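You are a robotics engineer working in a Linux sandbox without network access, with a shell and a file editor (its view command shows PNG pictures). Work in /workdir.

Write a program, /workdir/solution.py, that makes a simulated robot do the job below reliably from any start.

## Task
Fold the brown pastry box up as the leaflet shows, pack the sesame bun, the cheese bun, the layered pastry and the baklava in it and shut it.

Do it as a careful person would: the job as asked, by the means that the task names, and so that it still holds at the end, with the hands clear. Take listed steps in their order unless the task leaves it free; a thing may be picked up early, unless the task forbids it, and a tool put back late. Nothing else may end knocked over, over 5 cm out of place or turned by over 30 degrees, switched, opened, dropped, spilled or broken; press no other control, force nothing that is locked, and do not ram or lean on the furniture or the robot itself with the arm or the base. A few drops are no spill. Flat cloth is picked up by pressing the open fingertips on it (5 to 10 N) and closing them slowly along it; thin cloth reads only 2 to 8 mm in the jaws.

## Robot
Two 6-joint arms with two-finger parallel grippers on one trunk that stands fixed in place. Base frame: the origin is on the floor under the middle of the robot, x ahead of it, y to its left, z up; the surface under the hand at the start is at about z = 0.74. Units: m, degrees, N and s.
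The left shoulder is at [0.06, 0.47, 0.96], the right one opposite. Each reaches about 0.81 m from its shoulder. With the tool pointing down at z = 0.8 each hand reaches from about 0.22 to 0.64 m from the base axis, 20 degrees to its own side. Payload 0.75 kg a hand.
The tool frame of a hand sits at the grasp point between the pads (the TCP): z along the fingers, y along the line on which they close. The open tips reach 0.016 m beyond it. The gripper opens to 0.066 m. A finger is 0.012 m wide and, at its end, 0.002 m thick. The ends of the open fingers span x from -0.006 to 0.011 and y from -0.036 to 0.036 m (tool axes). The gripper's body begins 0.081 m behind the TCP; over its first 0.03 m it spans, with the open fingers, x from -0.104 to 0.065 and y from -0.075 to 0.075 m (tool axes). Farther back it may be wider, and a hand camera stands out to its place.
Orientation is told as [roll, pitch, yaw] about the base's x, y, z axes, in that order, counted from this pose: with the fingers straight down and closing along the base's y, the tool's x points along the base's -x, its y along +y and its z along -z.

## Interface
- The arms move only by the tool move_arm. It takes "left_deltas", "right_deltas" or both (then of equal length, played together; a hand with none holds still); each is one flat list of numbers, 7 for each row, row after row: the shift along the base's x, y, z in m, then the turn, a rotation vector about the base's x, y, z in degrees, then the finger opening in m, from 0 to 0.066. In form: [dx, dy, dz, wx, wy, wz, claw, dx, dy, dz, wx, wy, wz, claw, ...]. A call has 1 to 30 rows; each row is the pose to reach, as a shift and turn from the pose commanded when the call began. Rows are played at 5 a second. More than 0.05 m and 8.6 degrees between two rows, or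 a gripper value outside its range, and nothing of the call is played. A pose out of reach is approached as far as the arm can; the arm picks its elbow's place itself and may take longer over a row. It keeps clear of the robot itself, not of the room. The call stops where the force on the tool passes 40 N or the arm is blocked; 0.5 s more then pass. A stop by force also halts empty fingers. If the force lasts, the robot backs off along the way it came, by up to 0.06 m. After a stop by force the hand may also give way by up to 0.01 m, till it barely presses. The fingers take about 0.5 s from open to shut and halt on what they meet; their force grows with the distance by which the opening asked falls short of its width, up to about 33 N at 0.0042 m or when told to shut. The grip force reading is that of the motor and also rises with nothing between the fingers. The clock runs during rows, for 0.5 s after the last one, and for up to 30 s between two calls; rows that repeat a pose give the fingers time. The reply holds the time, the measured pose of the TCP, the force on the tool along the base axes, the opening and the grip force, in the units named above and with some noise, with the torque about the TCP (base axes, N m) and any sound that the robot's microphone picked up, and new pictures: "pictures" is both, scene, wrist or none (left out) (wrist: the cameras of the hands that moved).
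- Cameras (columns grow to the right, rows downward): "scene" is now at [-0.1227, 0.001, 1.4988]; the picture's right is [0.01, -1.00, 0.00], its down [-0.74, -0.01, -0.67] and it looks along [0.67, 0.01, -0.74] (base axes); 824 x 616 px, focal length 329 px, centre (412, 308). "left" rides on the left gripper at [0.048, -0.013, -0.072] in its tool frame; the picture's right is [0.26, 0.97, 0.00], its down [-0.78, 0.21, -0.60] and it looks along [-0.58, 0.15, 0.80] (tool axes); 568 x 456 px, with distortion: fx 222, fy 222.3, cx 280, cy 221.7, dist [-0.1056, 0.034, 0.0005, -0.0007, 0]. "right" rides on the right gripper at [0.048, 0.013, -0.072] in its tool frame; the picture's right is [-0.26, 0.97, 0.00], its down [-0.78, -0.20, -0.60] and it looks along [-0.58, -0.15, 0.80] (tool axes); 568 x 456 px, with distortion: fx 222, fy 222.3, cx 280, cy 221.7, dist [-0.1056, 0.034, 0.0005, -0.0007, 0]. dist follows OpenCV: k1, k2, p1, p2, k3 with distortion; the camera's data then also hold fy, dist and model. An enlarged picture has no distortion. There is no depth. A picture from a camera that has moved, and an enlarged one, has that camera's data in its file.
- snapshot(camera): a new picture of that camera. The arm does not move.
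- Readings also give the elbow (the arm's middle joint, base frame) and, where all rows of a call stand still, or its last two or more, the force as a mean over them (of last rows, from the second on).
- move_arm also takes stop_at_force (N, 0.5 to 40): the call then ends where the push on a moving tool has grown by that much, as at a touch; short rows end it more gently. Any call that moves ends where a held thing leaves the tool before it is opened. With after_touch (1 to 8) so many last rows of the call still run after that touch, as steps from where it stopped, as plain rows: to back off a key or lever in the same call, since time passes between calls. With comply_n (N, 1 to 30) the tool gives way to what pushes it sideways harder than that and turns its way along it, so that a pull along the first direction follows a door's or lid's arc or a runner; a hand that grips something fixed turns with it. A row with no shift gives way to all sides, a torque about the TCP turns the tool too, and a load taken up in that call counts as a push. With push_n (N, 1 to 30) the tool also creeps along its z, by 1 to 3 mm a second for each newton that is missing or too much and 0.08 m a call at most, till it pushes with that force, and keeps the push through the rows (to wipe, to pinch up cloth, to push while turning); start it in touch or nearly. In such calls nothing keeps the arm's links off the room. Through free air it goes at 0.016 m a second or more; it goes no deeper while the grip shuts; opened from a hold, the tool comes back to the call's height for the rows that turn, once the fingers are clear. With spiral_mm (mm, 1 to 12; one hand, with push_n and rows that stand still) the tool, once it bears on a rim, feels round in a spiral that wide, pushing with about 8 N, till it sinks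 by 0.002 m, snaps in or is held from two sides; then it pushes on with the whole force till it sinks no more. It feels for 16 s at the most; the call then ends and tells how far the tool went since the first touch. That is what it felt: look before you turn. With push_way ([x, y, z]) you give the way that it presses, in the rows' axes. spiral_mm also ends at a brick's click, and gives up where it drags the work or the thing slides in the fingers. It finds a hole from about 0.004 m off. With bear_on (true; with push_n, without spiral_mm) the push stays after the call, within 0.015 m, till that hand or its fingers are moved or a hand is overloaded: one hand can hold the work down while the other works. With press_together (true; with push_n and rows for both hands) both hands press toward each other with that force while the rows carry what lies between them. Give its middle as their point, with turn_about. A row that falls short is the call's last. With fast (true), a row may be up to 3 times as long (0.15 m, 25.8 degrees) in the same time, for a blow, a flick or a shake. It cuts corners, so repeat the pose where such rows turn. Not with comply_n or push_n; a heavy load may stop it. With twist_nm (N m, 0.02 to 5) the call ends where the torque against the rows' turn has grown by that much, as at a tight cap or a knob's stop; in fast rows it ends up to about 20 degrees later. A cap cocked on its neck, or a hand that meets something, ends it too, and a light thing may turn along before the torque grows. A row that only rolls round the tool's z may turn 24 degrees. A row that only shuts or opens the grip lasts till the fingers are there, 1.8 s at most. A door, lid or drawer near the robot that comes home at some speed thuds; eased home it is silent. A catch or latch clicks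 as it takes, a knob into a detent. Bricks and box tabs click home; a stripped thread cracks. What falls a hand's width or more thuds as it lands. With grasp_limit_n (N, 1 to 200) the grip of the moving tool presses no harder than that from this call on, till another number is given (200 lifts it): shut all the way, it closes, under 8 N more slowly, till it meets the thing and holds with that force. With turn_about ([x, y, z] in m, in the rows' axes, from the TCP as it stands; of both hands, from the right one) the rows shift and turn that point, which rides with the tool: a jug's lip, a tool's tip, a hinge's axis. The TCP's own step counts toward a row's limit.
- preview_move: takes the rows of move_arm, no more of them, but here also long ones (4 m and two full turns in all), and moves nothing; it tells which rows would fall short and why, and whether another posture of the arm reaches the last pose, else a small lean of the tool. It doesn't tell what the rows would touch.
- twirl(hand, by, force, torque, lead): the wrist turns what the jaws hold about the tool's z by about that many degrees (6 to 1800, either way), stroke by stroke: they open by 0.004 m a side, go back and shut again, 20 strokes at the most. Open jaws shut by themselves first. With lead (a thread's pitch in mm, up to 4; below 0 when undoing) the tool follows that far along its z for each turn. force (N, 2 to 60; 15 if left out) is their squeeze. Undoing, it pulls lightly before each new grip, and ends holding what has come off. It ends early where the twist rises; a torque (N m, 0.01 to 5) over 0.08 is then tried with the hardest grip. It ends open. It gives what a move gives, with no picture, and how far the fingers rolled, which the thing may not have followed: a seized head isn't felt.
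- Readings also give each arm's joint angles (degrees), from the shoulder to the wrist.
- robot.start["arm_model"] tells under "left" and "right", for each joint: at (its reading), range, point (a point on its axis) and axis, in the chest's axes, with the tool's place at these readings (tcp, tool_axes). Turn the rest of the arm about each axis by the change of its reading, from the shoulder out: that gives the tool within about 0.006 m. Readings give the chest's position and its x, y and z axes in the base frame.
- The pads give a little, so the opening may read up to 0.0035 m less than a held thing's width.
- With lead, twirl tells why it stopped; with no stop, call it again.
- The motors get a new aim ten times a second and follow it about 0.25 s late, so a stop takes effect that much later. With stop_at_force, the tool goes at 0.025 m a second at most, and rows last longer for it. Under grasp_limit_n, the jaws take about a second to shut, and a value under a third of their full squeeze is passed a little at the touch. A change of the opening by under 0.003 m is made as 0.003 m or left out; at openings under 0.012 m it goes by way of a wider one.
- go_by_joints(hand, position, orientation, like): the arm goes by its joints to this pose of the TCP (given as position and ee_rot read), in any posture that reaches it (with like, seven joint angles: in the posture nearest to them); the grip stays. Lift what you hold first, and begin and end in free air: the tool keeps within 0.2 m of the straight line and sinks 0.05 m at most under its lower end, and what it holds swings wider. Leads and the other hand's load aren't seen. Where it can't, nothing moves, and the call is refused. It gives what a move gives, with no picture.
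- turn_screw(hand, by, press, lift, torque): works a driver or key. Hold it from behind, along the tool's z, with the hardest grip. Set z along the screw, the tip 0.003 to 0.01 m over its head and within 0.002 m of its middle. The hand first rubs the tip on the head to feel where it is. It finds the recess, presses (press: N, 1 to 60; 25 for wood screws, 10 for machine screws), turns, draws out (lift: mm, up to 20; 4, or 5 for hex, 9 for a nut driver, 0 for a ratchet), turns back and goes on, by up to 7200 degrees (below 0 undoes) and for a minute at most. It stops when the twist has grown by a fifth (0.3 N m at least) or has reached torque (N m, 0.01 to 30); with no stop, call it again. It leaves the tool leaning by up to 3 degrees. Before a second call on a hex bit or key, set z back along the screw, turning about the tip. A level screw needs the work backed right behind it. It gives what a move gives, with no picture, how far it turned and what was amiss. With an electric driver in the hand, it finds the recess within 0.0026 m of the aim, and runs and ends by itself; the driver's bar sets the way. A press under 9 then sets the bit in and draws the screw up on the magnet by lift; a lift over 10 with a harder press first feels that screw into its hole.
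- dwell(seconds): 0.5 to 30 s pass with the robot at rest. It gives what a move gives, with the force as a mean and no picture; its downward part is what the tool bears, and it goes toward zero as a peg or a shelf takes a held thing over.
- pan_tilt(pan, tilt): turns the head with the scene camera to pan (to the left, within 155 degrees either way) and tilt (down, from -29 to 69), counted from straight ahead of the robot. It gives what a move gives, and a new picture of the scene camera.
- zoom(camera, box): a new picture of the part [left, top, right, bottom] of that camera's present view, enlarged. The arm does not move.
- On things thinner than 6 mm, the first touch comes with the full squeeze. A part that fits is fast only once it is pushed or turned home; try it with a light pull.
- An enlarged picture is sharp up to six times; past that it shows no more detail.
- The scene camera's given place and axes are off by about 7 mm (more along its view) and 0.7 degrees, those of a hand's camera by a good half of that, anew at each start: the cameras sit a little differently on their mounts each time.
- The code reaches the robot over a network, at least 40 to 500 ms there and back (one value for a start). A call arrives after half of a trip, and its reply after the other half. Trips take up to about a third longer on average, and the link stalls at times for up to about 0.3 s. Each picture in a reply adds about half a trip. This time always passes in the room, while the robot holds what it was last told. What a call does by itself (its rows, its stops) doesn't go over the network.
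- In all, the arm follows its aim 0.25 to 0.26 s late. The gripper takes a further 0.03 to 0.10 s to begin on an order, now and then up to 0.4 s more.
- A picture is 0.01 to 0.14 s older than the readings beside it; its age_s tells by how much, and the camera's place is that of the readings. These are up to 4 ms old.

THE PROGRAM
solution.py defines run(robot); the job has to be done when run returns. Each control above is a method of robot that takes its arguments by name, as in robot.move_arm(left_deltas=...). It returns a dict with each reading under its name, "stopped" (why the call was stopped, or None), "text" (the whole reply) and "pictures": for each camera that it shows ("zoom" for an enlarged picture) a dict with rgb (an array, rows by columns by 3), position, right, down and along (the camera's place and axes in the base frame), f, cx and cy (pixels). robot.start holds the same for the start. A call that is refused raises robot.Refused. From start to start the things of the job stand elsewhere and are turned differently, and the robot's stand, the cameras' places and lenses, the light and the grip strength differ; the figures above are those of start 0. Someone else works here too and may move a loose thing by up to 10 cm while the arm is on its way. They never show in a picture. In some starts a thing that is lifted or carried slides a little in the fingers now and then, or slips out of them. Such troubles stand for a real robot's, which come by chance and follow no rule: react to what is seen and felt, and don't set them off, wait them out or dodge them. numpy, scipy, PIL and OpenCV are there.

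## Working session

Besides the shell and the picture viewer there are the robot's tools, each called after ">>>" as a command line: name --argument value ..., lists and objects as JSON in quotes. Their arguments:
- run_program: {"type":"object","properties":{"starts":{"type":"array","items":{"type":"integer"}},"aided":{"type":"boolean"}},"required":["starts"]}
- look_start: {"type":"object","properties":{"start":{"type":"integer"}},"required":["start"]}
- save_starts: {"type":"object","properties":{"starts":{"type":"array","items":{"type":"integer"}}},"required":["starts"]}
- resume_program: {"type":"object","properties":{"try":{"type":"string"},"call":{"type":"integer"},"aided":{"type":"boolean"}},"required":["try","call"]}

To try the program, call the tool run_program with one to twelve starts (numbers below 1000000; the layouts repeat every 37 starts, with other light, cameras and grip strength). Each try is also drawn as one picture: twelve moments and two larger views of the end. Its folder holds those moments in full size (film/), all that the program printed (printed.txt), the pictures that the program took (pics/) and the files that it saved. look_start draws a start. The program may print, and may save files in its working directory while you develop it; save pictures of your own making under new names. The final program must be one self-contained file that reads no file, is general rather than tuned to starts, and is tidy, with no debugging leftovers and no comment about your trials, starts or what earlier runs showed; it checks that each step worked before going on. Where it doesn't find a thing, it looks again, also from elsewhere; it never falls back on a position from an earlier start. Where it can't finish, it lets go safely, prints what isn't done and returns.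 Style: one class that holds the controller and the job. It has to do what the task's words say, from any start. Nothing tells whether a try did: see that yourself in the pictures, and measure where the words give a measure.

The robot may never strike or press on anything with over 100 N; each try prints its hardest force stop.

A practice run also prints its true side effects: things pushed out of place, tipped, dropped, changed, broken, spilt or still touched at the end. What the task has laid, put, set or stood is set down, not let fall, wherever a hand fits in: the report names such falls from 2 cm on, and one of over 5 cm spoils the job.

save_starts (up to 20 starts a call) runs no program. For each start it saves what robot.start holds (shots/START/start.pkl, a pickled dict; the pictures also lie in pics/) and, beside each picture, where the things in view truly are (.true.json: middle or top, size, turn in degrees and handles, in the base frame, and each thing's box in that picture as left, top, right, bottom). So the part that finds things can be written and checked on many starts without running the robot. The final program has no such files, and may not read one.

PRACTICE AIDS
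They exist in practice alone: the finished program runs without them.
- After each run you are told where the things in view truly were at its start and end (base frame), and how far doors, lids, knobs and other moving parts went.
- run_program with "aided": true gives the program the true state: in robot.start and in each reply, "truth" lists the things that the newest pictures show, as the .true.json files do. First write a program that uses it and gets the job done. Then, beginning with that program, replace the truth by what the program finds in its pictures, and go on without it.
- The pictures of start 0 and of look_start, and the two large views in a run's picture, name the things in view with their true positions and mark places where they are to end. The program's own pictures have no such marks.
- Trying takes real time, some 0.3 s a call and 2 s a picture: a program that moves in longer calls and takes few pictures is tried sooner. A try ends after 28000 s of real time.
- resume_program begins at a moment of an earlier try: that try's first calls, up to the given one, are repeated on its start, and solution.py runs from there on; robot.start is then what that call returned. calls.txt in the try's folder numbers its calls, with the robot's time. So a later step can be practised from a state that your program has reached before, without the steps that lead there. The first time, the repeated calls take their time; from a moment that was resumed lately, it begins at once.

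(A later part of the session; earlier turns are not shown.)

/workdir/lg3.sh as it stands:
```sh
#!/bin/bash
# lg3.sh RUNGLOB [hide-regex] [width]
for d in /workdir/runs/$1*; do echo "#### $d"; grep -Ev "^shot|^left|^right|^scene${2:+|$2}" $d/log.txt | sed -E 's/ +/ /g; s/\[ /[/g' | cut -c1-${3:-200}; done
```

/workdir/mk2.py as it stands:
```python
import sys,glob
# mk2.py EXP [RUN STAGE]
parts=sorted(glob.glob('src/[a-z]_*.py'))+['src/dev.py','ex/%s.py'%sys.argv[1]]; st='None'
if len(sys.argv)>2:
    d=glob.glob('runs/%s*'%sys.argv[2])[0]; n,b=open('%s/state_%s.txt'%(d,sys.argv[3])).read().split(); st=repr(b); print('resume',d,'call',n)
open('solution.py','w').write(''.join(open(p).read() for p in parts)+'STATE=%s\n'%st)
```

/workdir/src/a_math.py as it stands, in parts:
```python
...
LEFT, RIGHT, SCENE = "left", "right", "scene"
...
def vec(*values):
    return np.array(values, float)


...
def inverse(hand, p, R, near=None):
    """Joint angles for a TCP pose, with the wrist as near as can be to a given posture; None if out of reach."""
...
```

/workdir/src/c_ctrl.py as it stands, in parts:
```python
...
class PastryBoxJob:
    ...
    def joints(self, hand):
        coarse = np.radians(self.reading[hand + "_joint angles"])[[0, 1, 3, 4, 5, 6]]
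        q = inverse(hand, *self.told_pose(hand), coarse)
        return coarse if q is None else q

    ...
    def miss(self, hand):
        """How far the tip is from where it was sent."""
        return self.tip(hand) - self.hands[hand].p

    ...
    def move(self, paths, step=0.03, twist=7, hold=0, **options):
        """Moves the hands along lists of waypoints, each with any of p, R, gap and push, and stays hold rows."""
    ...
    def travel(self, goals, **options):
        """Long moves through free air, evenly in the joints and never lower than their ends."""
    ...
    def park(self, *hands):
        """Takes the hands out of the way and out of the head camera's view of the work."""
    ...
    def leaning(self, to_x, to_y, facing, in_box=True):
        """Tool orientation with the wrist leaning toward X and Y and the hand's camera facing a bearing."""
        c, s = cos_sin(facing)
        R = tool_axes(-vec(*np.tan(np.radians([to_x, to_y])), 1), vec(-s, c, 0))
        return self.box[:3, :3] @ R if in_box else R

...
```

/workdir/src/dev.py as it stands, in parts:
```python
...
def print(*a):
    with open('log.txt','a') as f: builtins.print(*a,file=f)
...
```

```bash
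cd /workdir && cat > lg.sh <<'E'
#!/bin/bash
# lg.sh RUN FROM [hide] [width] : log from a mark on
sed -n "/$2/,\$p" /workdir/runs/$1/log.txt | grep -Ev "^shot|^left|^right|^scene|hover:|look:confirm${3:+|$3}" | sed -E 's/ +/ /g; s/\[ /[/g; s/ tilt 0//; s/, 0.74[12]\]/]/' | cut -c1-${4:-170}
E
./lg.sh 072_start1 's3 call' | sed -E 's/S\+=.*//' | head -42; ./lg.sh 072_start1 'pry:1188' | grep "pry:11.. l\|look:pry" | head -12 | cut -c1-130
```

```text
===== s3 call 172 t 393.1
 bring_to [350. 155. 0.] from [399.9 167.2 -0.6]
[176] grip_wall:1117 l B [83.5 0.9 35.5] err [-3.9 1.1 -4.5] F [-2.1 1.5 0. ] g 2.0 q [35 45 72 -1 63 124]
[177] lead:1129 l B [38.4 -9.4 40.4] err [0.8 2.7 0.4] F [5.5 -2.7 -1.6] g 2.0 q [39 39 83 -1 57 129]
[178] release_wall:1120 l B [88.1 2.7 41.3] err [0.7 2.8 1.3] F [3.2 -1.2 -2.9] g 25.9 q [39 39 83 -1 57 129]
 > look:bring_to [181] true [0.357, 0.159] 0.0 est-true [-7. -2.4] -0.2 q 0.94 
[185] press_down:1062 l B [-0.2 25.4 5. ] err [-0.2 -0.6 -0.1] F [1.6 -0.6 18.3] g 0.0 q [33 32 112 39 38 87]
 > look:hold_floor [186] true [0.357, 0.159] 0.0 est-true [-7. -2.5] -0.2 q 0.96 
[189] raise_front:1288 r B [-2. -202.9 1.4] err [-2. 0.6 0.4] F [-2.7 -9.9 3. ] g 66.1 q [55 48 74 9 50 52]
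[189] raise_front:1288 l B [-0.4 25.5 5.1] err [-0.4 -0.5 -0.1] F [0.9 4.3 18.4] g 0.0 q [32 32 112 39 38 87]
[190] raise_front:1296 r B [1.3 -126.1 28.5] err [1.3 1.8 4.5] F [1. 1.5 1.9] g 66.1 q [55 46 73 28 37 38]
[190] raise_front:1296 l B [-0.1 27. 5.2] err [-0.1 1. 0. ] F [0.1 1.9 21.7] g 0.0 q [32 32 112 39 38 87]
[191] raise_front:1298 r B [-0.5 -83. 45.6] err [-0.5 3.1 4.4] F [-4.1 -7.2 0.7] g 66.1 q [58 52 59 23 45 46]
[192] raise_front:1299 r B [3.1 -175.6 129.1] err [3.1 -0.6 4.1] F [3.3 5.5 -0.6] g 66.1 q [52 30 83 26 44 38]
 > look:check [195] true [0.357, 0.16] 0.0 est-true [-6.6 -1.7] 0.2 q 0.90 top=-0.2/-1 in=-0.1/1 
 bring_to [350. 155. 0.] from [350.4 158.3 0.2]
[198] raise_front:1288 r B [-1.8 -203.1 1.4] err [-1.8 0.4 0.4] F [-3.9 -11.5 3.6] g 66.1 q [55 48 73 8 51 51]
[198] raise_front:1288 l B [-0.3 25.1 5.2] err [-0.1 0.8 0. ] F [0.6 7.5 24. ] g 0.0 q [32 32 112 39 38 87]
[199] raise_front:1296 r B [39.4 -170. 18. ] err [39.4 -41.8 -6. ] F [0.2 -22.3 8.1] g 66.1 q [50 47 74 25 39 37]
[199] raise_front:1296 l B [8.1 41. 4.8] err [8.4 16.8 -0.4] F [0.7 13.4 26.4] g 0.0 q [30 31 113 37 38 87]
[200] raise_front:1298 r B [-3.7 -82.9 44.5] err [-3.7 3.1 3.3] F [-4.2 -6.2 -0.1] g 66.1 q [58 52 58 23 45 46]
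[201] raise_front:1299 r B [3.8 -177.8 129.3] err [3.8 -2.8 4.3] F [3.4 5.2 -1.2] g 66.1 q [51 31 82 26 46 38]
 > look:check [206] true [0.37, 0.194] 11.0 est-true [-6.5 -2. ] 10.9 q 0.89 fw=-0.0/-2 top=0.4/14 in=31.9/21 
 bring_to [350. 155. 0.] from [363.5 192. 10.9]
[211] grip_wall:1117 l B [84.3 9.3 34.8] err [-5.2 2. -5.2] F [-3.2 1.8 -0.3] g 2.0 q [34 36 90 -1 54 134]
[212] lead:1129 l B [71.2 -37.2 41.1] err [0.2 -0.9 1.1] F [-3.5 3.3 0.3] g 2.0 q [39 39 84 -1 56 128]
[213] release_wall:1120 l B [89.9 6.2 41.2] err [0.4 -1. 1.2] F [-2.7 2.4 1.3] g 25.9 q [39 39 84 -1 56 128]
 > look:bring_to [216] true [0.358, 0.153] 0.0 est-true [-6.4 -2.3] -0.0 q 0.92 fw=0.0/-2 top=0.4/14 in=31.6/21 
[220] press_down:1062 l B [-3.1 26.9 5. ] err [-3.1 0.9 -0.2] F [-3.4 3.6 25.8] g 0.0 q [33 32 111 38 39 89]
 > look:hold_floor [221] true [0.359, 0.153] 0.0 est-true [-7.1 -2.8] -0.0 q 0.95 fw=0.0/-2 top=0.4/14 in=31.6?/21 
[224] raise_front:1288 r B [-7.2 -198.4 1.5] err [-7.2 5.1 0.5] F [-2.8 -4.4 2.2] g 66.1 q [55 47 76 9 49 51]
[224] raise_front:1288 l B [-3.1 27. 5.1] err [-2.8 0.6 -0.1] F [-3.7 7.4 26.6] g 0.0 q [33 32 111 38 39 89]
[225] raise_front:1296 r B [2.2 -131.7 23.5] err [2.2 -8.4 -0.5] F [-1.6 -4.3 3.7] g 66.1 q [54 46 75 27 37 38]
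[225] raise_front:1296 l B [-3.1 27.3 5. ] err [-2.8 0.8 -0.2] F [-5.1 1.6 23.7] g 0.0 q [33 32 111 38 39 89]
[226] raise_front:1298 r B [-2. -85.2 43.5] err [-2. 0.9 2.4] F [-4.5 -6.2 0.5] g 66.1 q [57 51 61 24 44 45]
[227] raise_front:1299 r B [2.1 -179.6 126.1] err [2.1 -4.6 1.1] F [3.9 4.4 -0.9] g 66.1 q [51 29 85 26 44 37]
 > look:check [230] true [0.359, 0.152] 0.0 est-true [-6.7 -1.7] -0.2 q 0.80 fw=0.2/91 top=1.1/-7 in=66.2/-1 
 bring_to [350. 145. 0.] from [352.3 150.3 -0.2]
[233] roll_inner_wall:1324 r B [2.2 -87.2 103.8] err [2.2 -0.7 0.3] F [-3. -5.9 1.3] g 66.1 q [52 38 84 39 34 25]
[234] roll_inner_wall:1326 r B [4.3 -82. 27.5] err [4.3 0.5 5. ] F [3.1 8.7 -2.5] g 11.0 q [71 59 54 -34 59 87]
[235] roll_inner_wall:1327 r B [4.8 -82.9 25.9] err [4.8 -0.4 3.4] F [-2.6 -7. 2. ] g 4.0 q [71 60 52 -33 61 87]
[236] roll_inner_wall:1329 r B [4.7 -73.5 28.2] err [4.7 1. 5.7] F [3. 7.5 -3.3] g 25.0 q [71 59 53 -34 60 87]
[50] pry:1188 l B [138.2 7.2 1.1] err [-1.8 2.2 0.8] F [18.6 -1.1 -0.4] g 66.1 q [34 51 68 3 68 119]
[51] pry:1197 l B [111.1 -4.2 32.9] err [-14.6 -11.3 -2.5] F [4.5 -3.2 -2.3] g 66.1 q [36 45 72 4 70 120]
 > look:pry [55] true [0.369, 0.172] -1.0 est-true [-6.6 -2. ] -1.4 q 0.99 S+=9/9
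[58] pry:1188 l B [139. 5.7 1.9] err [0.9 0.7 1.6] F [22.7 0.1 0.1] g 66.1 q [34 50 70 3 66 120]
[59] pry:1197 l B [121.4 6.2 34.5] err [0.1 0.5 0.6] F [10.3 -2. -2.7] g 66.1 q [35 44 74 4 68 121]
[82] pry:1188 l B [-135.1 8.7 1.6] err [4.9 3.7 1.3] F [-11.1 2. 7.1] g 66.1 q [55 26 118 -14 31 155]
[83] pry:1197 l B [-109.9 8.7 43.4] err [12.7 -0.1 7.4] F [0.3 -0.4 -2.6] g 66.1 q [52 21 116 -12 37 150]
 > look:pry [87] true [0.407, 0.167] -2.0 est-true [-4.7 -1.7] -1.7 q 0.87 S+=89/94 S-=0/-3 E+f=-43/-43 E+b=-43/-43
[90] pry:1188 l B [-136.3 6.8 1. ] err [3.7 1.8 0.7] F [-15.8 6.1 10.1] g 66.1 q [55 26 118 -14 31 152]
[91] pry:1197 l B [-109.6 6.4 41.2] err [14.2 -0.3 5.8] F [0.5 -0.1 -3.5] g 66.1 q [51 21 116 -12 36 148]
 > look:pry [95] true [0.413, 0.166] -3.0 est-true [-4.7 -1.6] -3.6 q 0.88 S+=89/94 S-=3/1 E+f=-43/-43 E+b=-43/-43
[98] pry:1188 l B [-134.1 10.3 0.9] err [5.8 5.3 0.6] F [-14.7 3. 2.7] g 66.1 q [53 26 118 -14 30 149]
```

```bash
cd /workdir && ./lg.sh 072_start7 's4 call' | sed -E 's/S\+=.*//' | head -26; ls runs/072_start7/film; grep -n "" runs/072_start7/calls.txt | sed -n 212,226p | cut -c1-120; cat ex/d5.py 2>/dev/null | head -40; ./lg3.sh 060_ 'XXX' 170 | tail -22
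```

```text
===== s4 call 198 t 508.3
 bring_to [350. 150. 0.] from [350.9 140.3 -0. ]
[202] grip_wall:1117 l B [-2. -85.5 25.3] err [-4.2 2.2 -4.7] F [-1.9 3. -0.1] g 8.5 q [56 44 77 -4 61 58]
[203] crease_back_wall:1370 l B [2.5 42.9 180.9] err [2.5 0.1 2.6] F [0.6 -0.6 2.4] g 8.7 q [18 12 129 83 63 -45]
[204] crease_back_wall:1371 l B [1.3 -88. 31.9] err [1.3 0. 1.9] F [-3.1 5. -0.1] g 8.5 q [56 44 76 -4 61 58]
[205] release_wall:1120 l B [3. -88.2 31.9] err [3. -0.2 1.9] F [-0.4 1.1 0.7] g 25.5 q [56 44 76 -5 61 58]
 > look:check [208] true [0.351, 0.142] 0.0 est-true [2.2 -1.1] -0.5 q 0.80 fw=89.5/90 top=92.1/90 in=87.2/90 bw=16/14 lid=-2/1 
 bring_to [350. 140. 0.] from [353.2 140.9 -0.5]
[212] press_down:1062 r B [-0. -85.5 61.1] err [0.1 1.3 2.6] F [1. 1.9 20.6] g 60.3 q [57 44 78 25 34 127]
 > look:hold_front_wall [213] true [0.351, 0.142] 0.0 est-true [2.6 -1.1] -0.5 q 0.84 fw=90.0 top=92.0/90 in=87.2/90 bw=16/14 lid=-2?/1 
[216] raise_lid:1398 l B [0.5 -1.2 193.5] err [0.5 3. 4.6] F [-2.1 5. -0.2] g 65.8 q [52 24 78 -5 79 55]
[217] raise_lid:1399 r B [1.3 -201.7 121.4] err [1.3 -1.7 1.4] F [3.4 4.3 -0.4] g 60.3 q [47 23 102 31 35 113]
[218] raise_lid:1401 l B [2.2 -58.1 132.8] err [2.2 -0.7 7.3] F [-1.7 3.9 2.2] g 65.8 q [56 36 70 -5 75 58]
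[219] raise_lid:1402 l B [0. 169.6 209.3] err [0. 1.4 4.2] F [2.7 -1.8 0.4] g 65.5 q [28 -3 111 7 67 25]
[220] raise_lid:1403 l B [-3.7 187.7 291.8] err [-3.7 1.8 3.6] F [-0.1 -0.5 -0.9] g 65.5 q [25 -8 101 7 82 25]
 > look:check [224] true [0.342, 0.004] 0.0 est-true [-1.6 -1.2] -0.8 q 0.68 fw=89.5?/90 top=92.0?/90 in=87.2?/90 bw=16?/28 lid=37/36 flap=-12/0 
===== s5 call 224 t 577.2
 bring_to [350. 140. 0.] from [340.4 2.8 -0.8]
[229] grip_wall:1117 l B [84. -1.6 37.3] err [-0.8 -1.2 -2.7] F [0.3 0.4 0.6] g 2.1 q [53 61 40 -4 77 144]
[230] lead:1129 l B [92.3 138.6 39.6] err [0.7 1.1 -0.4] F [4. -4.5 -2.5] g 2.1 q [42 39 83 -4 57 134]
[231] release_wall:1120 l B [83.6 1.3 39.8] err [-1.2 1.8 -0.2] F [1. -0.1 -2. ] g 26.0 q [42 39 83 -4 57 133]
 > look:bring_to [234] true [0.347, 0.142] 1.0 est-true [1.2 -0.8] 0.4 q 0.75 fw=89.5/90 top=92.0/90 in=87.2/90 bw=29/28 lid=37/36 flap=-12/0 
[238] press_down:1062 r B [-0.4 -85.4 60.8] err [0. 1.5 2.3] F [1.7 2. 22.2] g 60.3 q [57 43 78 26 35 125]
 > look:hold_front_wall [239] true [0.347, 0.142] 1.0 est-true [1.1 -0.9] 0.3 q 0.74 fw=90.4/90 top=92.0/90 in=87.2/90 bw=29?/28 lid=37?/36 flap=-12/0 
[242] fold_wing:1424 l B [-111.2 198.2 150.6] err [-0.2 -0.2 -3. ] F [2.7 -2.4 -1. ] g 2.1 q [26 -40 161 21 33 -167]
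[244] fold_wing:1425 l B [-62.7 180.3 163.9] err [0.2 -0.6 2. ] F [-4.1 0.5 -1.4] g 2.1 q [22 -3 124 13 70 -31]
00_0s.png
01_46s.png
02_75s.png
03_114s.png
04_166s.png
05_235s.png
06_301s.png
07_420s.png
08_587s.png
09_779s.png
10_866s.png
11_1006s.png
212:212 550.7 s move_arm
213:213 550.9 s zoom
214:214 554.5 s move_arm
215:215 556.0 s move_arm
216:216 560.8 s move_arm
217:217 562.8 s move_arm
218:218 566.6 s move_arm
219:219 569.7 s move_arm
220:220 571.1 s move_arm
221:221 577.2 s move_arm
222:222 577.5 s zoom
223:223 578.0 s zoom
224:224 579.8 s zoom
225:225 586.6 s move_arm
226:226 586.8 s zoom
def experiment(b):
    b.quiet=False
    b.hold_front_wall(); b.peek('held')
    inward=b.way(0,-1); holding=b.hands[RIGHT].push
    for force in (4,):
        b.meet_edge(LEFT, b.at(0, 0.365), inward, b.leaning(0, 8, 0), force)
        start=b.tip(LEFT); b.move({RIGHT:dict(push=holding)})
        for k,rs in enumerate(((0,1,),(2.5,),(5,),(7.5,10),(13,16),(20,24),(28,32),(36,40))):
            arc=[]
            for rise in rs:
                c,s=cos_sin(rise); arc.append(dict(p=start + 0.272 * ((1 - c) * inward + s * Z),R=b.leaning(0,8+max(rise-10,0)*.6,0),push=force*(c*inward-s*Z)))
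            b.move({LEFT:arc})
            close_up(b,LEFT,b.tip(LEFT),50,'cu%d.png'%(k+1)); b.truth()
#### /workdir/runs/060_start7
[244] hover:747 l B [-2.2 385.5 54.4] err [-2.2 1.4 -3.2] F [1.1 -0.2 2.3] g 65.5 q [-22 18 123 28 58 -43]
[245] raise_lid:986 l B [-0.9 -1.8 192.2] err [-0.9 2.5 3.3] F [-2.9 5.2 -1. ] g 65.8 q [52 25 76 -5 80 53]
[246] raise_lid:987 r B [1. -200.5 120.3] err [1. -0.5 0.3] F [3.8 4. -0.8] g 60.5 q [47 24 101 30 36 113]
 > 126 [247] true [0.361, 0.133, 0.742] 0.0 tilt 0 est-true [2.6 8.4] -0.9 q 0.38 fw=89.6 top=80.5 in=98.7 bw=17? lid=31 S+=90 S-=90 E+f=90? E+b=87? E-f=90 E-b=88?
[248] raise_lid:990 l B [-1.4 -58.1 128.7] err [-1.4 -0.7 3.1] F [-2.1 3.9 0.5] g 65.5 q [56 37 69 -5 75 57]
 > 155 [249] true [0.361, 0.129, 0.742] 1.0 tilt 0 est-true [2.6 12.4] -0.9 q 0.29 fw=89.6 top=80.5 in=98.7 bw=17? lid=61 S+=90 S-=90 E+f=90? E+b=87? E-f=90 E-b=88?
[250] raise_lid:992 l B [-1. 167.6 210.2] err [-1. -0.6 5.2] F [3.3 -3.1 0.7] g 65.5 q [28 -1 109 6 68 25]
[251] raise_lid:993 l B [-3.4 185.6 292.9] err [-3.4 -0.3 4.7] F [1. 0.3 -2.3] g 65.5 q [25 -5 98 6 83 24]
 > free [252] true [0.363, 0.121, 0.741] 1.0 tilt 0 est-true [0.5 -0.5] 0.4 q 0.65 fw=89.6 top=80.5 in=98.7 bw=44 lid=30 S+=90? S-=90 E+f=90? E+b=87? E-f=90 E-b=88?
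 > [255] true [0.363, 0.121, 0.741] 1.0 tilt 0 est-true [0.8 -2.6] 1.0 q 0.70 fw=89.6 top=80.5 in=98.7 bw=44? lid=30 S+=90 S-=90 E+f=90? E+b=87? E-f=90 E-b=88?
[257] hover:747 r B [-1.6 -87.9 68.1] err [-1.6 -0.9 -4.4] F [-0.4 0.2 1.3] g 60.5 q [54 41 82 27 36 120]
[258] press_down:755 r B [-1.3 -87.2 59.3] err [-1.3 -0.2 0.8] F [-2.2 -2.2 23.7] g 60.3 q [54 42 82 28 35 118]
 > [259] true [0.363, 0.122, 0.741] 1.0 tilt 0 est-true [2.1 -1.8] 1.1 q 0.70 fw=90.5 top=80.5 in=98.6 bw=44 lid=30? S+=90 S-=90 E+f=90? E+b=88 E-f=90 E-b=89
===== wings call 259 t 546.9
```

```bash
cd /workdir && for s in 7 1; do grep -A1 "hover:" runs/072_start$s/log.txt | grep -v "^--" | sed -E 's/ +/ /g; s/\[ /[/g; s/ g .*//' | grep -v " > " | awk '/hover/{h=$0; getline n; sub(/.*err/,"",h); sub(/F.*/,"",h); sub(/B.*err/,"",n); print "hover err" h " -> " n}' | head -44; done | cut -c1-120
```

```text
hover err [-0.9 1.4 -4.2]  -> [23] press_down:1062 l  [-3.9 0.6 2.1] F [-4.4 2.4 23. ]
hover err [-1.4 2.6 -2.8]  -> [27] press_down:1062 r  [-1.1 1. 3. ] F [-0.1 0.9 13.9]
hover err [-0.7 1.6 -4.3]  -> [34] press_down:1062 l  [-3.7 3.1 1.9] F [-6.4 3.3 25.4]
hover err [1.9 1.4 -0.8]  -> [38] press_down:1062 r  [0.5 -1. 3. ] F [-0.7 -1.9 17.1]
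hover err [1.2 -1.1 -2.7]  -> [46] press_down:1062 r  [0.9 0.5 1.3] F [-1.4 -2.6 25.6]
hover err [-2.6 -0.7 -3.5]  -> [50] pry:1188 l  [0.5 1.2 1.5] F [22.6 -1.7 0.2]
hover err [1.4 3.2 -3.6]  -> [58] pry:1188 l  [0.2 2. 1.3] F [25.3 -0.6 0. ]
hover err [-0.4 -0.7 -3.5]  -> [69] grip_wall:1117 l  [-3. 0.4 -4.8] F [0.7 -1.5 0.9]
hover err [-1.9 1.6 -2.5]  -> [78] press_down:1062 r  [-1.1 1.5 2. ] F [-2.8 -3.5 24.2]
hover err [-1.9 0.8 -5.4]  -> [82] pry:1188 l  [1.8 2.1 -1.9] F [-10.4 1.4 1.6]
hover err [0.1 0.5 -2.7]  -> [93] press_down:1062 r  [-0. 0.3 3.1] F [-4. -4.8 23.3]
hover err [-0.5 -0.1 -3.7]  -> [97] fold_ear:1263 l  [2.1 1.1 1.8] F [4.3 -1.8 -2.1]
hover err [-1.7 1.7 -5.4]  -> [104] fold_ear:1263 l  [2.8 -1.3 0.6] F [-2.4 1.9 1. ]
hover err [-1.2 -1.3 -2.5]  -> [111] fold_ear:1263 l  [2.3 1.5 0.5] F [6.7 -4.9 -2.7]
hover err [0.5 0.9 -3.3]  -> [119] fold_ear:1263 l  [0.1 -1.7 0.4] F [-2.3 2.3 1.3]
hover err [-1.6 -0.9 -3.1]  -> [130] grip_wall:1117 l  [-3.5 1.2 -4. ] F [-1.8 2. 0.9]
hover err [-1.5 1.4 -5.2]  -> [139] press_down:1062 l  [-4.1 0.7 0.6] F [-5.2 4.2 25.1]
hover err [-0.5 2.4 -1.6]  -> [143] raise_front:1288 r  [-0.4 -0.3 2.5] F [-4.6 -14.2 9.3]
hover err [1.6 0.6 -1.8]  -> [152] raise_front:1288 r  [0.5 -0.3 2.6] F [-3.2 -13. 9.2]
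hover err [-0.4 0.9 -4.5]  -> [163] grip_wall:1117 l  [-3.2 0.7 -3.5] F [-0.6 2. 0.3]
hover err [-1.5 1.5 -5.6]  -> [172] press_down:1062 l  [-3.7 -0.4 0.8] F [-2. 2.2 22. ]
hover err [-0.5 2.1 -2.2]  -> [176] roll_inner_wall:1324 r  [3.5 -2.4 0.3] F [-3. -5.3 1. ]
hover err [-1.1 1.2 -4.5]  -> [186] grip_wall:1117 l  [-3.9 1.7 -5. ] F [-0.2 1.6 0.5]
hover err [-0.6 1.3 -3.1]  -> SOUND ['heard: click, click']
hover err [-1.6 0.1 -5.1]  -> [202] grip_wall:1117 l  [-4.2 2.2 -4.7] F [-1.9 3. -0.1]
hover err [-1. 1.8 -2.4]  -> [212] press_down:1062 r  [0.1 1.3 2.6] F [1. 1.9 20.6]
hover err [-1.7 0.2 -5. ]  -> [216] raise_lid:1398 l  [0.5 3. 4.6] F [-2.1 5. -0.2]
hover err [-0.6 -0.7 -2.6]  -> [229] grip_wall:1117 l  [-0.8 -1.2 -2.7] F [0.3 0.4 0.6]
hover err [0.3 0.8 -2.1]  -> [238] press_down:1062 r  [0. 1.5 2.3] F [1.7 2. 22.2]
hover err [-0.1 0.2 -5.4]  -> [242] fold_wing:1424 l  [-0.2 -0.2 -3. ] F [2.7 -2.4 -1. ]
hover err [0.1 0.6 -0.4]  -> [252] fold_wing:1424 l  [0.2 -0.3 -0.4] F [0.3 -1.1 1.5]
hover err [-0.6 -0.1 1.7]  -> [260] fold_wing:1424 l  [0.6 -0.2 2.6] F [0.3 0.8 0.5]
hover err [-1.2 -0.9 2. ]  -> [268] fold_wing:1424 l  [-0.5 -0.3 1.5] F [3. -3.4 -0.1]
hover err [-0.5 -0.7 -0. ]  -> [276] bend_flap:1446 l  [-0.4 -0.5 -0.2] F [0.6 0.1 1. ]
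hover err [-1.6 -0. 1.5]  -> [288] grip_wall:1117 l  [-4.7 0.5 -3.6] F [-3. 2.3 1.1]
hover err [1.2 1.1 -1.7]  -> [301] look_down_on:1527 r  [-0.4 -0.1 -0.1] F [0.7 0.9 1.6]
hover err [2. 1.9 -1.6]  -> [319] look_down_on:1527 r  [-1.4 -1.1 -0.7] F [-0.8 -0.7 1.1]
hover err [-0.4 2.5 -1.8]  -> [336] look_down_on:1527 r  [-0.5 1.2 0.2] F [0.9 0.9 1.9]
hover err [0.4 1.4 -2. ]  -> [353] look_down_on:1527 r  [-0.1 1.2 0.2] F [0.7 0.2 1.9]
hover err [-0.6 0. -2.9]  -> [370] close_lid:1590 r  [0.9 -0.8 -0.3] F [-2.1 -2.3 2.6]
hover err [-0.5 -0.3 -0. ]  -> [373] close_lid:1597 l  [1.8 -1. 1.1] F [-1. 1.9 1. ]
hover err [-2.4 -0.9 -5.5]  -> [23] press_down:1062 l  [-3.8 -1. 0.1] F [-6.9 0.3 16.7]
hover err [0.1 1.6 -2.8]  -> [27] press_down:1062 r  [-1.7 -1.3 1. ] F [-0. 1.1 13.9]
hover err [-0.1 1.7 -7.2]  -> [34] press_down:1062 l  [-1.2 0.8 0.5] F [1.3 1.3 11.3]
hover err [2.4 -1.2 0.3]  -> [38] press_down:1062 r  [2.3 -1.4 1.1] F [-1.3 -3.4 16.4]
hover err [0.7 2.6 1.7]  -> [46] press_down:1062 r  [-1.7 0. 0.2] F [0.5 0.8 23.5]
hover err [-2.7 -1.9 -3.6]  -> [50] pry:1188 l  [-1.8 2.2 0.8] F [18.6 -1.1 -0.4]
hover err [-1.1 3.5 -4.3]  -> [58] pry:1188 l  [0.9 0.7 1.6] F [22.7 0.1 0.1]
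hover err [-2.1 0.2 -3.4]  -> [69] grip_wall:1117 l  [-4.2 0.2 -3.7] F [-2.1 0.5 2. ]
hover err [-5.6 -0. -4.2]  -> [78] press_down:1062 r  [-0.8 4.5 0.2] F [3.3 3.9 19.7]
hover err [-0.1 1.7 -6.9]  -> [82] pry:1188 l  [4.9 3.7 1.3] F [-11.1 2. 7.1]
hover err [-0.5 3.8 -4.8]  -> [90] pry:1188 l  [3.7 1.8 0.7] F [-15.8 6.1 10.1]
hover err [-1. 1.2 -5. ]  -> [98] pry:1188 l  [5.8 5.3 0.6] F [-14.7 3. 2.7]
hover err [-0. 0.6 -5.1]  -> [106] pry:1188 l  [4.3 2.7 0.7] F [-17.2 3.6 6.6]
hover err [-2.8 -4.2 -1.2]  -> [117] grip_wall:1117 l  [-3. 1. -4.5] F [-4.4 0.4 0.9]
hover err [-0.4 1.6 0.1]  -> [126] press_down:1062 r  [-1. 0.9 -0.1] F [2. 1.7 23.3]
hover err [-2. 0.5 -4.7]  -> [131] raise_side:1233 l  [0.9 0.6 1.1] F [-10.4 4.4 24.7]
hover err [-2. 0.9 -3.8]  -> [139] press_down:1062 r  [-2.4 -0.5 0.5] F [-4.4 -5.3 21.6]
hover err [-2. 0.3 -3.7]  -> [143] fold_ear:1263 l  [3.4 -0.7 2.2] F [3.5 -2.2 -2. ]
hover err [-0.6 2.7 -4.4]  -> [150] fold_ear:1263 l  [1.2 -2.4 -1.1] F [-1.5 0.5 0.5]
hover err [-2.2 0.8 -2.8]  -> [157] fold_ear:1263 l  [-0.2 1.4 -2.6] F [3.1 -1.8 -0.9]
hover err [-3.4 0.4 -3.5]  -> [165] fold_ear:1263 l  [2. -2.6 1.6] F [-1.5 1.9 1.7]
hover err [-2.1 -2.5 -4.4]  -> [176] grip_wall:1117 l  [-3.9 1.1 -4.5] F [-2.1 1.5 0. ]
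hover err [-1.1 1.1 -5.3]  -> [185] press_down:1062 l  [-0.2 -0.6 -0.1] F [1.6 -0.6 18.3]
hover err [-4.1 3.3 -3.1]  -> [189] raise_front:1288 r  [-2. 0.6 0.4] F [-2.7 -9.9 3. ]
hover err [-3.7 3.2 -2.4]  -> [198] raise_front:1288 r  [-1.8 0.4 0.4] F [-3.9 -11.5 3.6]
hover err [-1.4 1.8 -5.5]  -> [211] grip_wall:1117 l  [-5.2 2. -5.2] F [-3.2 1.8 -0.3]
hover err [-4.3 -0.2 -4.7]  -> [220] press_down:1062 l  [-3.1 0.9 -0.2] F [-3.4 3.6 25.8]
hover err [-2.4 4.9 -1.4]  -> [224] raise_front:1288 r  [-7.2 5.1 0.5] F [-2.8 -4.4 2.2]
hover err [-2.2 1.4 -1. ]  -> [233] roll_inner_wall:1324 r  [2.2 -0.7 0.3] F [-3. -5.9 1.3]
hover err [-3. 1. -5.]  -> [243] grip_wall:1117 l  [-3.1 1.1 -4.8] F [-2.2 4.1 0.5]
hover err [-0.1 2.2 -0.5]  -> [251] press_down:1062 r  [-6.1 -5.2 -12.5] F [2.9 1.6 15. ]
hover err [-1.1 0. -5.1]  -> [259] grip_wall:1117 l  [-3.5 2.2 -5.1] F [-2.7 2.1 1.3]
hover err [-2.8 0.7 -0.3]  -> [267] press_down:1062 r  [-3.3 -4.7 -14.4] F [-0.6 -0.3 14.4]
hover err [0.6 0. -4.4]  -> [275] grip_wall:1117 l  [-2.4 1.4 -4.2] F [-0.3 1.6 0.5]
hover err [-1.5 3.4 -2.3]  -> [283] press_down:1062 r  [-6.4 -5.9 -13.2] F [3.6 3.3 12. ]
hover err [-1.6 -0.9 -5.3]  -> [291] grip_wall:1117 l  [-5.2 1.7 -5. ] F [-2.4 1.9 1.2]
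hover err [-4.9 2.3 -0.5]  -> [299] press_down:1062 r  [-5.5 -4.7 -14.6] F [-0.2 0.5 13.6]
```

```bash
cd /workdir
cat > ex/e1.py <<'E'
def experiment(b):
    b.quiet=True; b.park(LEFT,RIGHT); rec=[]
    def go(h,tag,path,**kw):
        b.move({h:path},**kw); st=b.hands[h]
        qc=inverse(h,*st.sent,st.q); rec.append((h,tag,st.q.copy(),qc,b.joints(h),st.lag.copy()))
        print(h[0],tag,'err',b.miss(h)*1e3,'dq',np.round(np.degrees(b.joints(h)-st.q),2).tolist(),'cmd-q',np.round(np.degrees(qc-b.joints(h)),2).tolist(),'lag',st.lag)
    for h,spots in ((LEFT,((.43,.15,90,0,0),(.27,.17,90,-8,0))),(RIGHT,((.36,.02,-90,0,-30),))):
        for x,y,f,a,c in spots:
            p=vec(x,y,.80); R=b.leaning(a,c,f,False)
            b.travel({h:dict(p=p+.08*Z,R=R,gap=.03)},hold=1); print('--')
            go(h,'fast down',dict(p=p),hold=1); go(h,'wait',{},hold=6)
            go(h,'fast up',dict(p=p+.08*Z),hold=1); go(h,'wait',{},hold=6)
            go(h,'taper down',[dict(p=p+z*Z) for z in (.018,.008,.002,0)],hold=1); go(h,'wait',{},hold=6)
            go(h,'slow down',dict(p=p-.02*Z),step=.004,hold=1)
            go(h,'slow up',dict(p=p),step=.004,hold=1)
            go(h,'+x',dict(p=p+.02*X),step=.005,hold=1); go(h,'-x',dict(p=p),step=.005,hold=1)
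            go(h,'+y',dict(p=p+.02*Y),step=.005,hold=1); go(h,'-y',dict(p=p),step=.005,hold=1)
        b.park(h)
    pickle.dump(rec,open('rec.pkl','wb'))
E
python3 mk2.py e1
```

```text
(no output)
```

>>> run_program --starts '[1,19]' --aided true

```text
start 1: the program ran to its end; ended at 91 s after 44 calls; force stops 0; side effects: none; picture: runs/073_start1/film.png
truly, at the start (base frame, m): brown pastry box middle [0.452, 0.129, 0.741], turned -12.0 degrees; sesame bun middle [0.425, -0.237, 0.759], turned -153.0 degrees; brown pastry box inside top [0.452, 0.131, 0.743], turned -12.0 degrees; cheese bun middle [0.399, -0.367, 0.759], turned -153.0 degrees; layered pastry middle [0.352, -0.274, 0.757], turned -153.0 degrees; baklava middle [0.472, -0.33, 0.756], turned -153.0 degrees; brown pastry box left front ear middle [0.317, 0.038, 0.741], turned to -0.0 degrees (shut 90.0, open 0.0); brown pastry box front wall middle [0.427, 0.013, 0.741], turned to -0.0 degrees (shut 90.0, open 0.0); brown pastry box wall top middle [0.421, -0.016, 0.741], turned to -0.0 degrees (shut 90.0, open 0.0); brown pastry box inner wall middle [0.415, -0.045, 0.741], turned to -0.0 degrees (shut 90.0, open 0.0); brown pastry box left side middle [0.341, 0.153, 0.741], turned to 0.0 degrees (shut 90.0, open 0.0); pastry pan middle [0.412, -0.302, 0.744], turned -153.0 degrees; brown pastry box right front ear middle [0.538, -0.01, 0.741], turned to -0.0 degrees (shut 90.0, open 0.0); brown pastry box right side middle [0.562, 0.105, 0.741], turned to 0.0 degrees (shut 90.0, open 0.0); brown pastry box left back ear middle [0.366, 0.268, 0.741], turned to 0.0 degrees (shut 90.0, open 0.0); brown pastry box back wall middle [0.477, 0.245, 0.741], turned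 to -0.0 degrees (shut 90.0, open 0.0)
truly, at the end (base frame, m): brown pastry box middle [0.452, 0.129, 0.741], turned -12.0 degrees; sesame bun middle [0.425, -0.237, 0.759], turned -153.0 degrees; brown pastry box inside top [0.452, 0.131, 0.743], turned -12.0 degrees; cheese bun middle [0.399, -0.367, 0.759], turned -153.0 degrees; layered pastry middle [0.352, -0.274, 0.757], turned -153.0 degrees; baklava middle [0.472, -0.33, 0.756], turned -153.0 degrees; brown pastry box left lid wing middle [0.4, 0.38, 0.741], turned to 0.0 degrees (shut 90.0, open 0.0); brown pastry box lid flap middle [0.523, 0.461, 0.741], turned to 0.0 degrees (shut 90.0, open 0.0); pastry pan middle [0.412, -0.302, 0.744], turned -153.0 degrees; brown pastry box lid middle [0.5, 0.355, 0.741], turned to 0.0 degrees (shut 90.0, open 0.0); brown pastry box left back ear middle [0.366, 0.268, 0.741], turned to 0.0 degrees (shut 90.0, open 0.0); brown pastry box back wall middle [0.477, 0.245, 0.741], turned to -0.0 degrees (shut 90.0, open 0.0)
truly, parts that move: brown pastry box left front ear turns from 90 (shut) to 0 (open) degrees: -0 at the start, -0 to -0 on the way, -0 at the end; brown pastry box front wall turns from 90 (shut) to 0 (open) degrees: -0 at the start, -0 to -0 on the way, -0 at the end; brown pastry box wall top turns from 90 (shut) to 0 (open) degrees: -0 at the start, -0 to -0 on the way, -0 at the end; brown pastry box inner wall turns from 90 (shut) to 0 (open) degrees: -0 at the start, -0 to -0 on the way, -0 at the end; brown pastry box left side turns from 90 (shut) to 0 (open) degrees: 0 at the start, 0 to 0 on the way, 0 at the end; brown pastry box right front ear turns from 90 (shut) to 0 (open) degrees: -0 at the start, -0 to -0 on the way, -0 at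 the end; brown pastry box right side turns from 90 (shut) to 0 (open) degrees: 0 at the start, 0 to 0 on the way, 0 at the end; brown pastry box left back ear turns from 90 (shut) to 0 (open) degrees: 0 at the start, 0 to 0 on the way, 0 at the end

start 19: the program ran to its end; ended at 98 s after 44 calls; force stops 0; side effects: none; picture: runs/073_start19/film.png
truly, at the start (base frame, m): brown pastry box middle [0.419, 0.117, 0.741], turned 35.0 degrees; sesame bun middle [0.539, -0.251, 0.759], turned 135.0 degrees; brown pastry box inside top [0.418, 0.119, 0.743], turned 35.0 degrees; cheese bun middle [0.407, -0.267, 0.759], turned 135.0 degrees; layered pastry middle [0.481, -0.193, 0.757], turned 135.0 degrees; baklava middle [0.465, -0.325, 0.756], turned 135.0 degrees; brown pastry box left side middle [0.325, 0.053, 0.741], turned to 0.0 degrees (shut 90.0, open 0.0); pastry pan middle [0.473, -0.259, 0.744], turned 135.0 degrees; brown pastry box left front ear middle [0.392, -0.044, 0.741], turned to -0.0 degrees (shut 90.0, open 0.0); brown pastry box left back ear middle [0.259, 0.15, 0.741], turned to 0.0 degrees (shut 90.0, open 0.0); brown pastry box front wall middle [0.486, 0.02, 0.741], turned to -0.0 degrees (shut 90.0, open 0.0); brown pastry box back wall middle [0.352, 0.215, 0.741], turned to -0.0 degrees (shut 90.0, open 0.0); brown pastry box wall top middle [0.503, -0.005, 0.741], turned to -0.0 degrees (shut 90.0, open 0.0); brown pastry box inner wall middle [0.519, -0.029, 0.741], turned to -0.0 degrees (shut 90.0, open 0.0); brown pastry box right side middle [0.512, 0.181, 0.741], turned to -0.0 degrees (shut 90.0, open 0.0); brown pastry box right front ear middle [0.578, 0.085, 0.741], turned to -0.0 degrees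 (shut 90.0, open 0.0)
truly, at the end (base frame, m): brown pastry box middle [0.419, 0.117, 0.741], turned 35.0 degrees; sesame bun middle [0.539, -0.251, 0.759], turned 135.0 degrees; brown pastry box inside top [0.418, 0.119, 0.743], turned 35.0 degrees; cheese bun middle [0.407, -0.267, 0.759], turned 135.0 degrees; layered pastry middle [0.481, -0.193, 0.757], turned 135.0 degrees; baklava middle [0.465, -0.325, 0.756], turned 135.0 degrees; brown pastry box lid flap middle [0.226, 0.397, 0.741], turned to 0.0 degrees (shut 90.0, open 0.0); brown pastry box right lid wing middle [0.37, 0.369, 0.741], turned to 0.0 degrees (shut 90.0, open 0.0); brown pastry box lid middle [0.287, 0.308, 0.741], turned to -0.0 degrees (shut 90.0, open 0.0); brown pastry box right back ear middle [0.445, 0.278, 0.741], turned to 0.0 degrees (shut 90.0, open 0.0); brown pastry box left lid wing middle [0.201, 0.252, 0.741], turned to 0.0 degrees (shut 90.0, open 0.0); pastry pan middle [0.473, -0.259, 0.744], turned 135.0 degrees; brown pastry box back wall middle [0.352, 0.215, 0.741], turned to -0.0 degrees (shut 90.0, open 0.0)
truly, parts that move: brown pastry box left side turns from 90 (shut) to 0 (open) degrees: 0 at the start, 0 to 0 on the way, 0 at the end; brown pastry box left front ear turns from 90 (shut) to 0 (open) degrees: -0 at the start, -0 to -0 on the way, -0 at the end; brown pastry box left back ear turns from 90 (shut) to 0 (open) degrees: 0 at the start, 0 to 0 on the way, 0 at the end; brown pastry box front wall turns from 90 (shut) to 0 (open) degrees: -0 at the start, -0 to -0 on the way, -0 at the end; brown pastry box back wall turns from 90 (shut) to 0 (open) degrees: -0 at the start, -0 to -0 on the way, -0 at the end; brown pastry box wall top turns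 from 90 (shut) to 0 (open) degrees: -0 at the start, -0 to -0 on the way, -0 at the end; brown pastry box inner wall turns from 90 (shut) to 0 (open) degrees: -0 at the start, -0 to -0 on the way, -0 at the end; brown pastry box right side turns from 90 (shut) to 0 (open) degrees: -0 at the start, -0 to -0 on the way, -0 at the end
```

```bash
cd /workdir && for s in 1 19; do sed -E 's/ +/ /g; s/\[ /[/g; s/, / /g; s/cmd-q.*lag//' runs/073_start$s/log.txt | cut -c1-120; done
```

```text
--
l fast down err [-1.3 -0.8 -5.6] dq [0.33 0.42 0.45 -0.41 -0.97 0.44]  [1. 1. 1. -0.3 -1. 1. ]
l wait err [-1.7 -0.7 -6. ] dq [0.32 0.46 0.47 -0.33 -0.95 0.39]  [1. 1. 1. -0.3 -1. 1. ]
l fast up err [-0.3 -2.1 -1.8] dq [0.32 -0.1 0.53 -0.26 -1.02 0.4]  [1. -1. -1. -0.3 1. 1. ]
l wait err [-0.1 -2.3 -1.2] dq [0.32 -0.08 0.38 -0.26 -0.89 0.4]  [1. -1. -1. -0.3 1. 1. ]
l taper down err [-1.5 -1.1 -4.3] dq [0.37 0.3 0.39 -0.4 -0.79 0.38]  [1. 1. 1. -0.3 -1. 1. ]
l wait err [-1.8 -0.9 -4.7] dq [0.34 0.33 0.41 -0.33 -0.77 0.31]  [1. 1. 1. -0.3 -1. 1. ]
l slow down err [-2.4 -0.2 -4.7] dq [0.33 0.22 0.64 -0.34 -0.88 0.31]  [1. 1. 1. -0.3 -1. 1. ]
l slow up err [-0.7 -1.8 -1.4] dq [0.36 0.09 0.13 -0.39 -0.46 0.36]  [1. -1. -1. -0.3 1. 1. ]
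l +x err [0.8 -0.2 -4. ] dq [0.07 0.41 0.09 -0.3 -0.67 -0.49]  [-1. 1. -1. -0.3 1. -1. ]
l -x err [0.5 0.2 -2.7] dq [-0.0 0.12 0.37 -0.14 -0.78 -0.13]  [1. -1. 1. -0.3 -1. 1. ]
l +y err [-0.1 -0.6 -1.4] dq [0.15 0.05 0.23 -0.22 -0.51 -0.03]  [-1. -1. 1. -0.3 -1. -1. ]
l -y err [-0.1 0.3 -3.3] dq [0.07 0.13 0.48 -0.23 -0.84 -0.12]  [1. 1. -1. -0.3 1. 1. ]
--
l fast down err [-2. 0.9 -5.6] dq [0.52 0.63 0.55 -1.11 -0.96 0.87]  [1. 1. 1. -1. -1. 1.]
l wait err [-2.2 1.1 -5.9] dq [0.53 0.64 0.62 -1.13 -1.03 0.91]  [1. 1. 1. -1. -1. 1.]
l fast up err [-1.9 -1.6 -3. ] dq [0.48 0.19 0.46 -0.32 -0.91 -0.03]  [1. -1. -1. 1. 1. -1.]
l wait err [-1.7 -1.9 -2.6] dq [0.5 0.13 0.46 -0.38 -0.98 0.02]  [1. -1. -1. 1. 1. -1.]
l taper down err [-2.4 -0.8 -5.9] dq [0.48 0.73 0.47 -0.57 -1.26 0.47]  [1. 1. 1. -1. -1. 1.]
l wait err [-2.5 -0.6 -6.2] dq [0.48 0.74 0.53 -0.58 -1.34 0.49]  [1. 1. 1. -1. -1. 1.]
l slow down err [-2.5 -0.4 -6.4] dq [0.46 0.81 0.5 -0.68 -1.39 0.47]  [1. 1. 1. -1. -1. 1.]
l slow up err [-0.7 -2.3 -1.7] dq [0.41 0.19 0.24 -0.59 -0.97 -0.03]  [1. -1. -1. 1. 1. -1.]
l +x err [0.3 0.5 -4.6] dq [0.01 0.5 0.46 -0.53 -1.22 0.14]  [-1. 1. -1. 1. 1. -1.]
l -x err [0.6 0.5 -3.3] dq [0.05 0.36 0.39 -0.71 -0.97 0.71]  [1. -1. 1. -0.9 -1. 1. ]
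l +y err [1.1 -0.5 -3.1] dq [0.11 0.54 0.06 -0.77 -0.73 0.19]  [-1. -1. 1. -1. -1. -1.]
l -y err [0.8 0.7 -4.7] dq [-0.0 0.71 0.12 -0.62 -0.7 -0.05]  [1. 1. -1. -0.2 1. 1. ]
--
r fast down err [-2.7 2.8 -2.4] dq [0.38 0.29 0.12 0.62 -0.66 -0.82]  [1. 1. 1. 1. -1. -1.]
r wait err [-2.9 2.4 -3. ] dq [0.42 0.29 0.2 0.47 -0.74 -0.61]  [1. 1. 1. 1. -1. -1.]
r fast up err [-2.4 1.8 -0.2] dq [0.33 -0.03 0.12 0.01 -0.28 -0.1]  [1. -1. -1. -1. 1. 1.]
r wait err [-2.2 2. 0.7] dq [0.36 -0.09 0.04 -0.14 -0.24 0.08]  [1. -1. -1. -1. 1. 1.]
r taper down err [-3.1 2.1 -1.6] dq [0.37 0.08 0.36 0.64 -0.68 -0.86]  [1. 1. 1. 1. -1. -1.]
r wait err [-3.3 1.6 -2.5] dq [0.36 0.13 0.4 0.6 -0.66 -0.77]  [1. 1. 1. 1. -1. -1.]
r slow down err [-3.2 1.7 -1.6] dq [0.36 0.02 0.49 0.75 -0.76 -0.9]  [1. 1. 1. 1. -1. -1.]
r slow up err [-4.8 -0.7 -3.4] dq [0.34 0.09 0.38 -0.13 0.12 0.08]  [1. -1. 0.2 -1. 1. 1. ]
r +x err [-1.5 0.2 -2.3] dq [0.17 0.13 0.23 0.03 -0.33 -0.34]  [-1. 1. -1. -1. 1. -0.6]
r -x err [2.5 0.4 0.5] dq [-0.21 0.07 -0.07 0.49 -0.32 -0.67]  [1. -1. 1. 1. -1. 1.]
r +y err [1. -1.5 -2.4] dq [-0.07 0.06 0.38 -0.08 -0.56 -0.12]  [1. 1. -1. -1. 1. 1.]
r -y err [0.1 2.4 1. ] dq [0.12 0.11 -0.3 0.18 -0.12 -0.15]  [-1. -1. 1. 1. -1. -1.]
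--
l fast down err [-1.4 -1.8 -2.6] dq [0.32 0.09 0.4 -0.14 -0.79 0.1]  [1. 1. 1. -0. -1. 1.]
l wait err [-1.8 -1.6 -3. ] dq [0.33 0.15 0.38 -0.15 -0.68 0.11]  [1. 1. 1. -0. -1. 1.]
l fast up err [-0.6 -2.7 -0.4] dq [0.36 -0.09 0.24 -0.18 -0.66 0.02]  [1. -1. -1. -0. 1. 1.]
l wait err [-0.1 -3.1 0.4] dq [0.35 -0.11 0.12 -0.17 -0.65 0.0]  [1. -1. -1. -0. 1. 1.]
l taper down err [-1.8 -1. -4.3] dq [0.33 0.35 0.3 -0.25 -0.59 0.05]  [1. 1. 1. -0. -1. 1.]
l wait err [-1.9 -0.9 -4.7] dq [0.36 0.4 0.28 -0.34 -0.57 0.13]  [1. 1. 1. -0. -1. 1.]
l slow down err [-1.4 -1.4 -3.9] dq [0.32 0.34 0.23 -0.25 -0.66 0.05]  [1. 1. 1. -0. -1. 1.]
l slow up err [-1. -2.3 -0.6] dq [0.35 -0.14 0.4 -0.2 -0.77 0.05]  [1. -1. -1. -0. 1. 1.]
l +x err [0.3 1.2 -3.1] dq [-0.03 0.24 0.21 -0.25 -0.41 -0.42]  [-1. 1. -1. -0. 1. -1.]
l -x err [1.2 0.7 -2.8] dq [-0.07 0.21 0.23 -0.22 -0.67 -0.35]  [1. -1. 1. -0. -1. 1.]
l +y err [0.9 0.4 -1.9] dq [-0.05 0.09 0.27 -0.13 -0.65 -0.28]  [-1. -1. 1. -0. -1. -1.]
l -y err [0.4 0.5 -3.5] dq [0.08 0.28 0.24 -0.4 -0.62 -0.01]  [1. 1. -1. -0. 1. 1.]
--
l fast down err [-0.3 -1.1 -4.6] dq [0.19 0.83 -0.14 -0.28 -0.5 0.26]  [1. 1. 1. -1. -1. 1.]
l wait err [-0.5 -0.8 -5. ] dq [0.19 0.84 -0.05 -0.31 -0.6 0.3]  [1. 1. 1. -1. -1. 1.]
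l fast up err [-1.4 0.1 -3.5] dq [0.32 0.14 0.65 -0.41 -0.92 0.26]  [1. -1. -1. 1. 1. -1.]
l wait err [-1.2 -0.3 -3. ] dq [0.3 0.11 0.58 -0.35 -0.91 0.2]  [1. -1. -1. 1. 1. -1.]
l taper down err [-0.8 -0.4 -5.5] dq [0.21 0.79 0.2 -0.43 -0.93 0.36]  [1. 1. 1. -1. -1. 1.]
l wait err [-1.1 -0.2 -5.8] dq [0.24 0.79 0.29 -0.45 -1.01 0.41]  [1. 1. 1. -1. -1. 1.]
l slow down err [-1.5 0.3 -5.7] dq [0.3 0.73 0.41 -0.7 -1.11 0.6]  [1. 1. 1. -1. -1. 1.]
l slow up err [-0.9 -1.5 -2.2] dq [0.32 0.43 -0.11 -0.28 -0.26 0.26]  [1. -1. -1. 1. 1. -1.]
l +x err [-0.1 0.7 -5.6] dq [0.01 0.76 0.22 -0.33 -0.81 0.15]  [-1. 1. -1. 1. 1. -1.]
l -x err [0.4 -1. -2.5] dq [0.1 0.44 -0.0 -0.34 -0.58 0.43]  [1. -1. 1. -0.9 -1. 1. ]
l +y err [0.7 -0.2 -2.5] dq [0.08 0.32 0.27 -0.64 -0.88 0.17]  [-1. -1. 1. -1. -1. -1.]
l -y err [-0.2 0.4 -4.6] dq [0.25 0.6 0.35 -0.92 -0.92 0.65]  [1. 1. -1. -0.2 1. 1. ]
--
r fast down err [-2.5 -0.5 -2.7] dq [0.2 -0.1 0.9 0.72 -0.99 -1.27]  [1. 1. 1. 1. -1. -1.]
r wait err [-2.7 -0.6 -3.3] dq [0.2 -0.01 0.83 0.66 -0.87 -1.22]  [1. 1. 1. 1. -1. -1.]
r fast up err [-2. -0.1 0.2] dq [0.23 -0.32 0.51 -0.13 -0.39 -0.38]  [1. -1. -1. -1. 1. 1.]
r wait err [-1.9 0.4 1. ] dq [0.25 -0.35 0.43 -0.12 -0.4 -0.42]  [1. -1. -1. -1. 1. 1.]
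r taper down err [-2.6 0.9 -2.3] dq [0.21 0.17 0.24 0.54 -0.31 -0.73]  [1. 1. 1. 1. -1. -1.]
r wait err [-2.7 0.6 -2.8] dq [0.22 0.2 0.26 0.42 -0.31 -0.64]  [1. 1. 1. 1. -1. -1.]
r slow down err [-2.5 0.6 -3.3] dq [0.2 0.26 0.3 0.69 -0.46 -1.01]  [1. 1. 1. 1. -1. -1.]
r slow up err [-2.2 -0.2 -2.2] dq [0.2 0.03 0.4 0.13 -0.36 -0.33]  [1. -1. 0.2 -1. 1. 1. ]
r +x err [-0.4 -0.2 -2.7] dq [0.03 0.26 0.06 0.1 -0.19 -0.24]  [-1. 1. -1. -1. 1. -0.6]
r -x err [0.6 0.9 -0.7] dq [0.07 0.1 0.05 0.14 -0.52 -0.45]  [1. -1. 1. 1. -1. 1.]
r +y err [-0.5 -0.8 -2.3] dq [0.08 0.04 0.41 -0.06 -0.53 -0.19]  [1. 1. -1. -1. 1. 1.]
r -y err [-0.7 0.2 -1.3] dq [0.07 0.06 0.22 0.29 -0.36 -0.7]  [-1. -1. 1. 1. -1. -1.]
```

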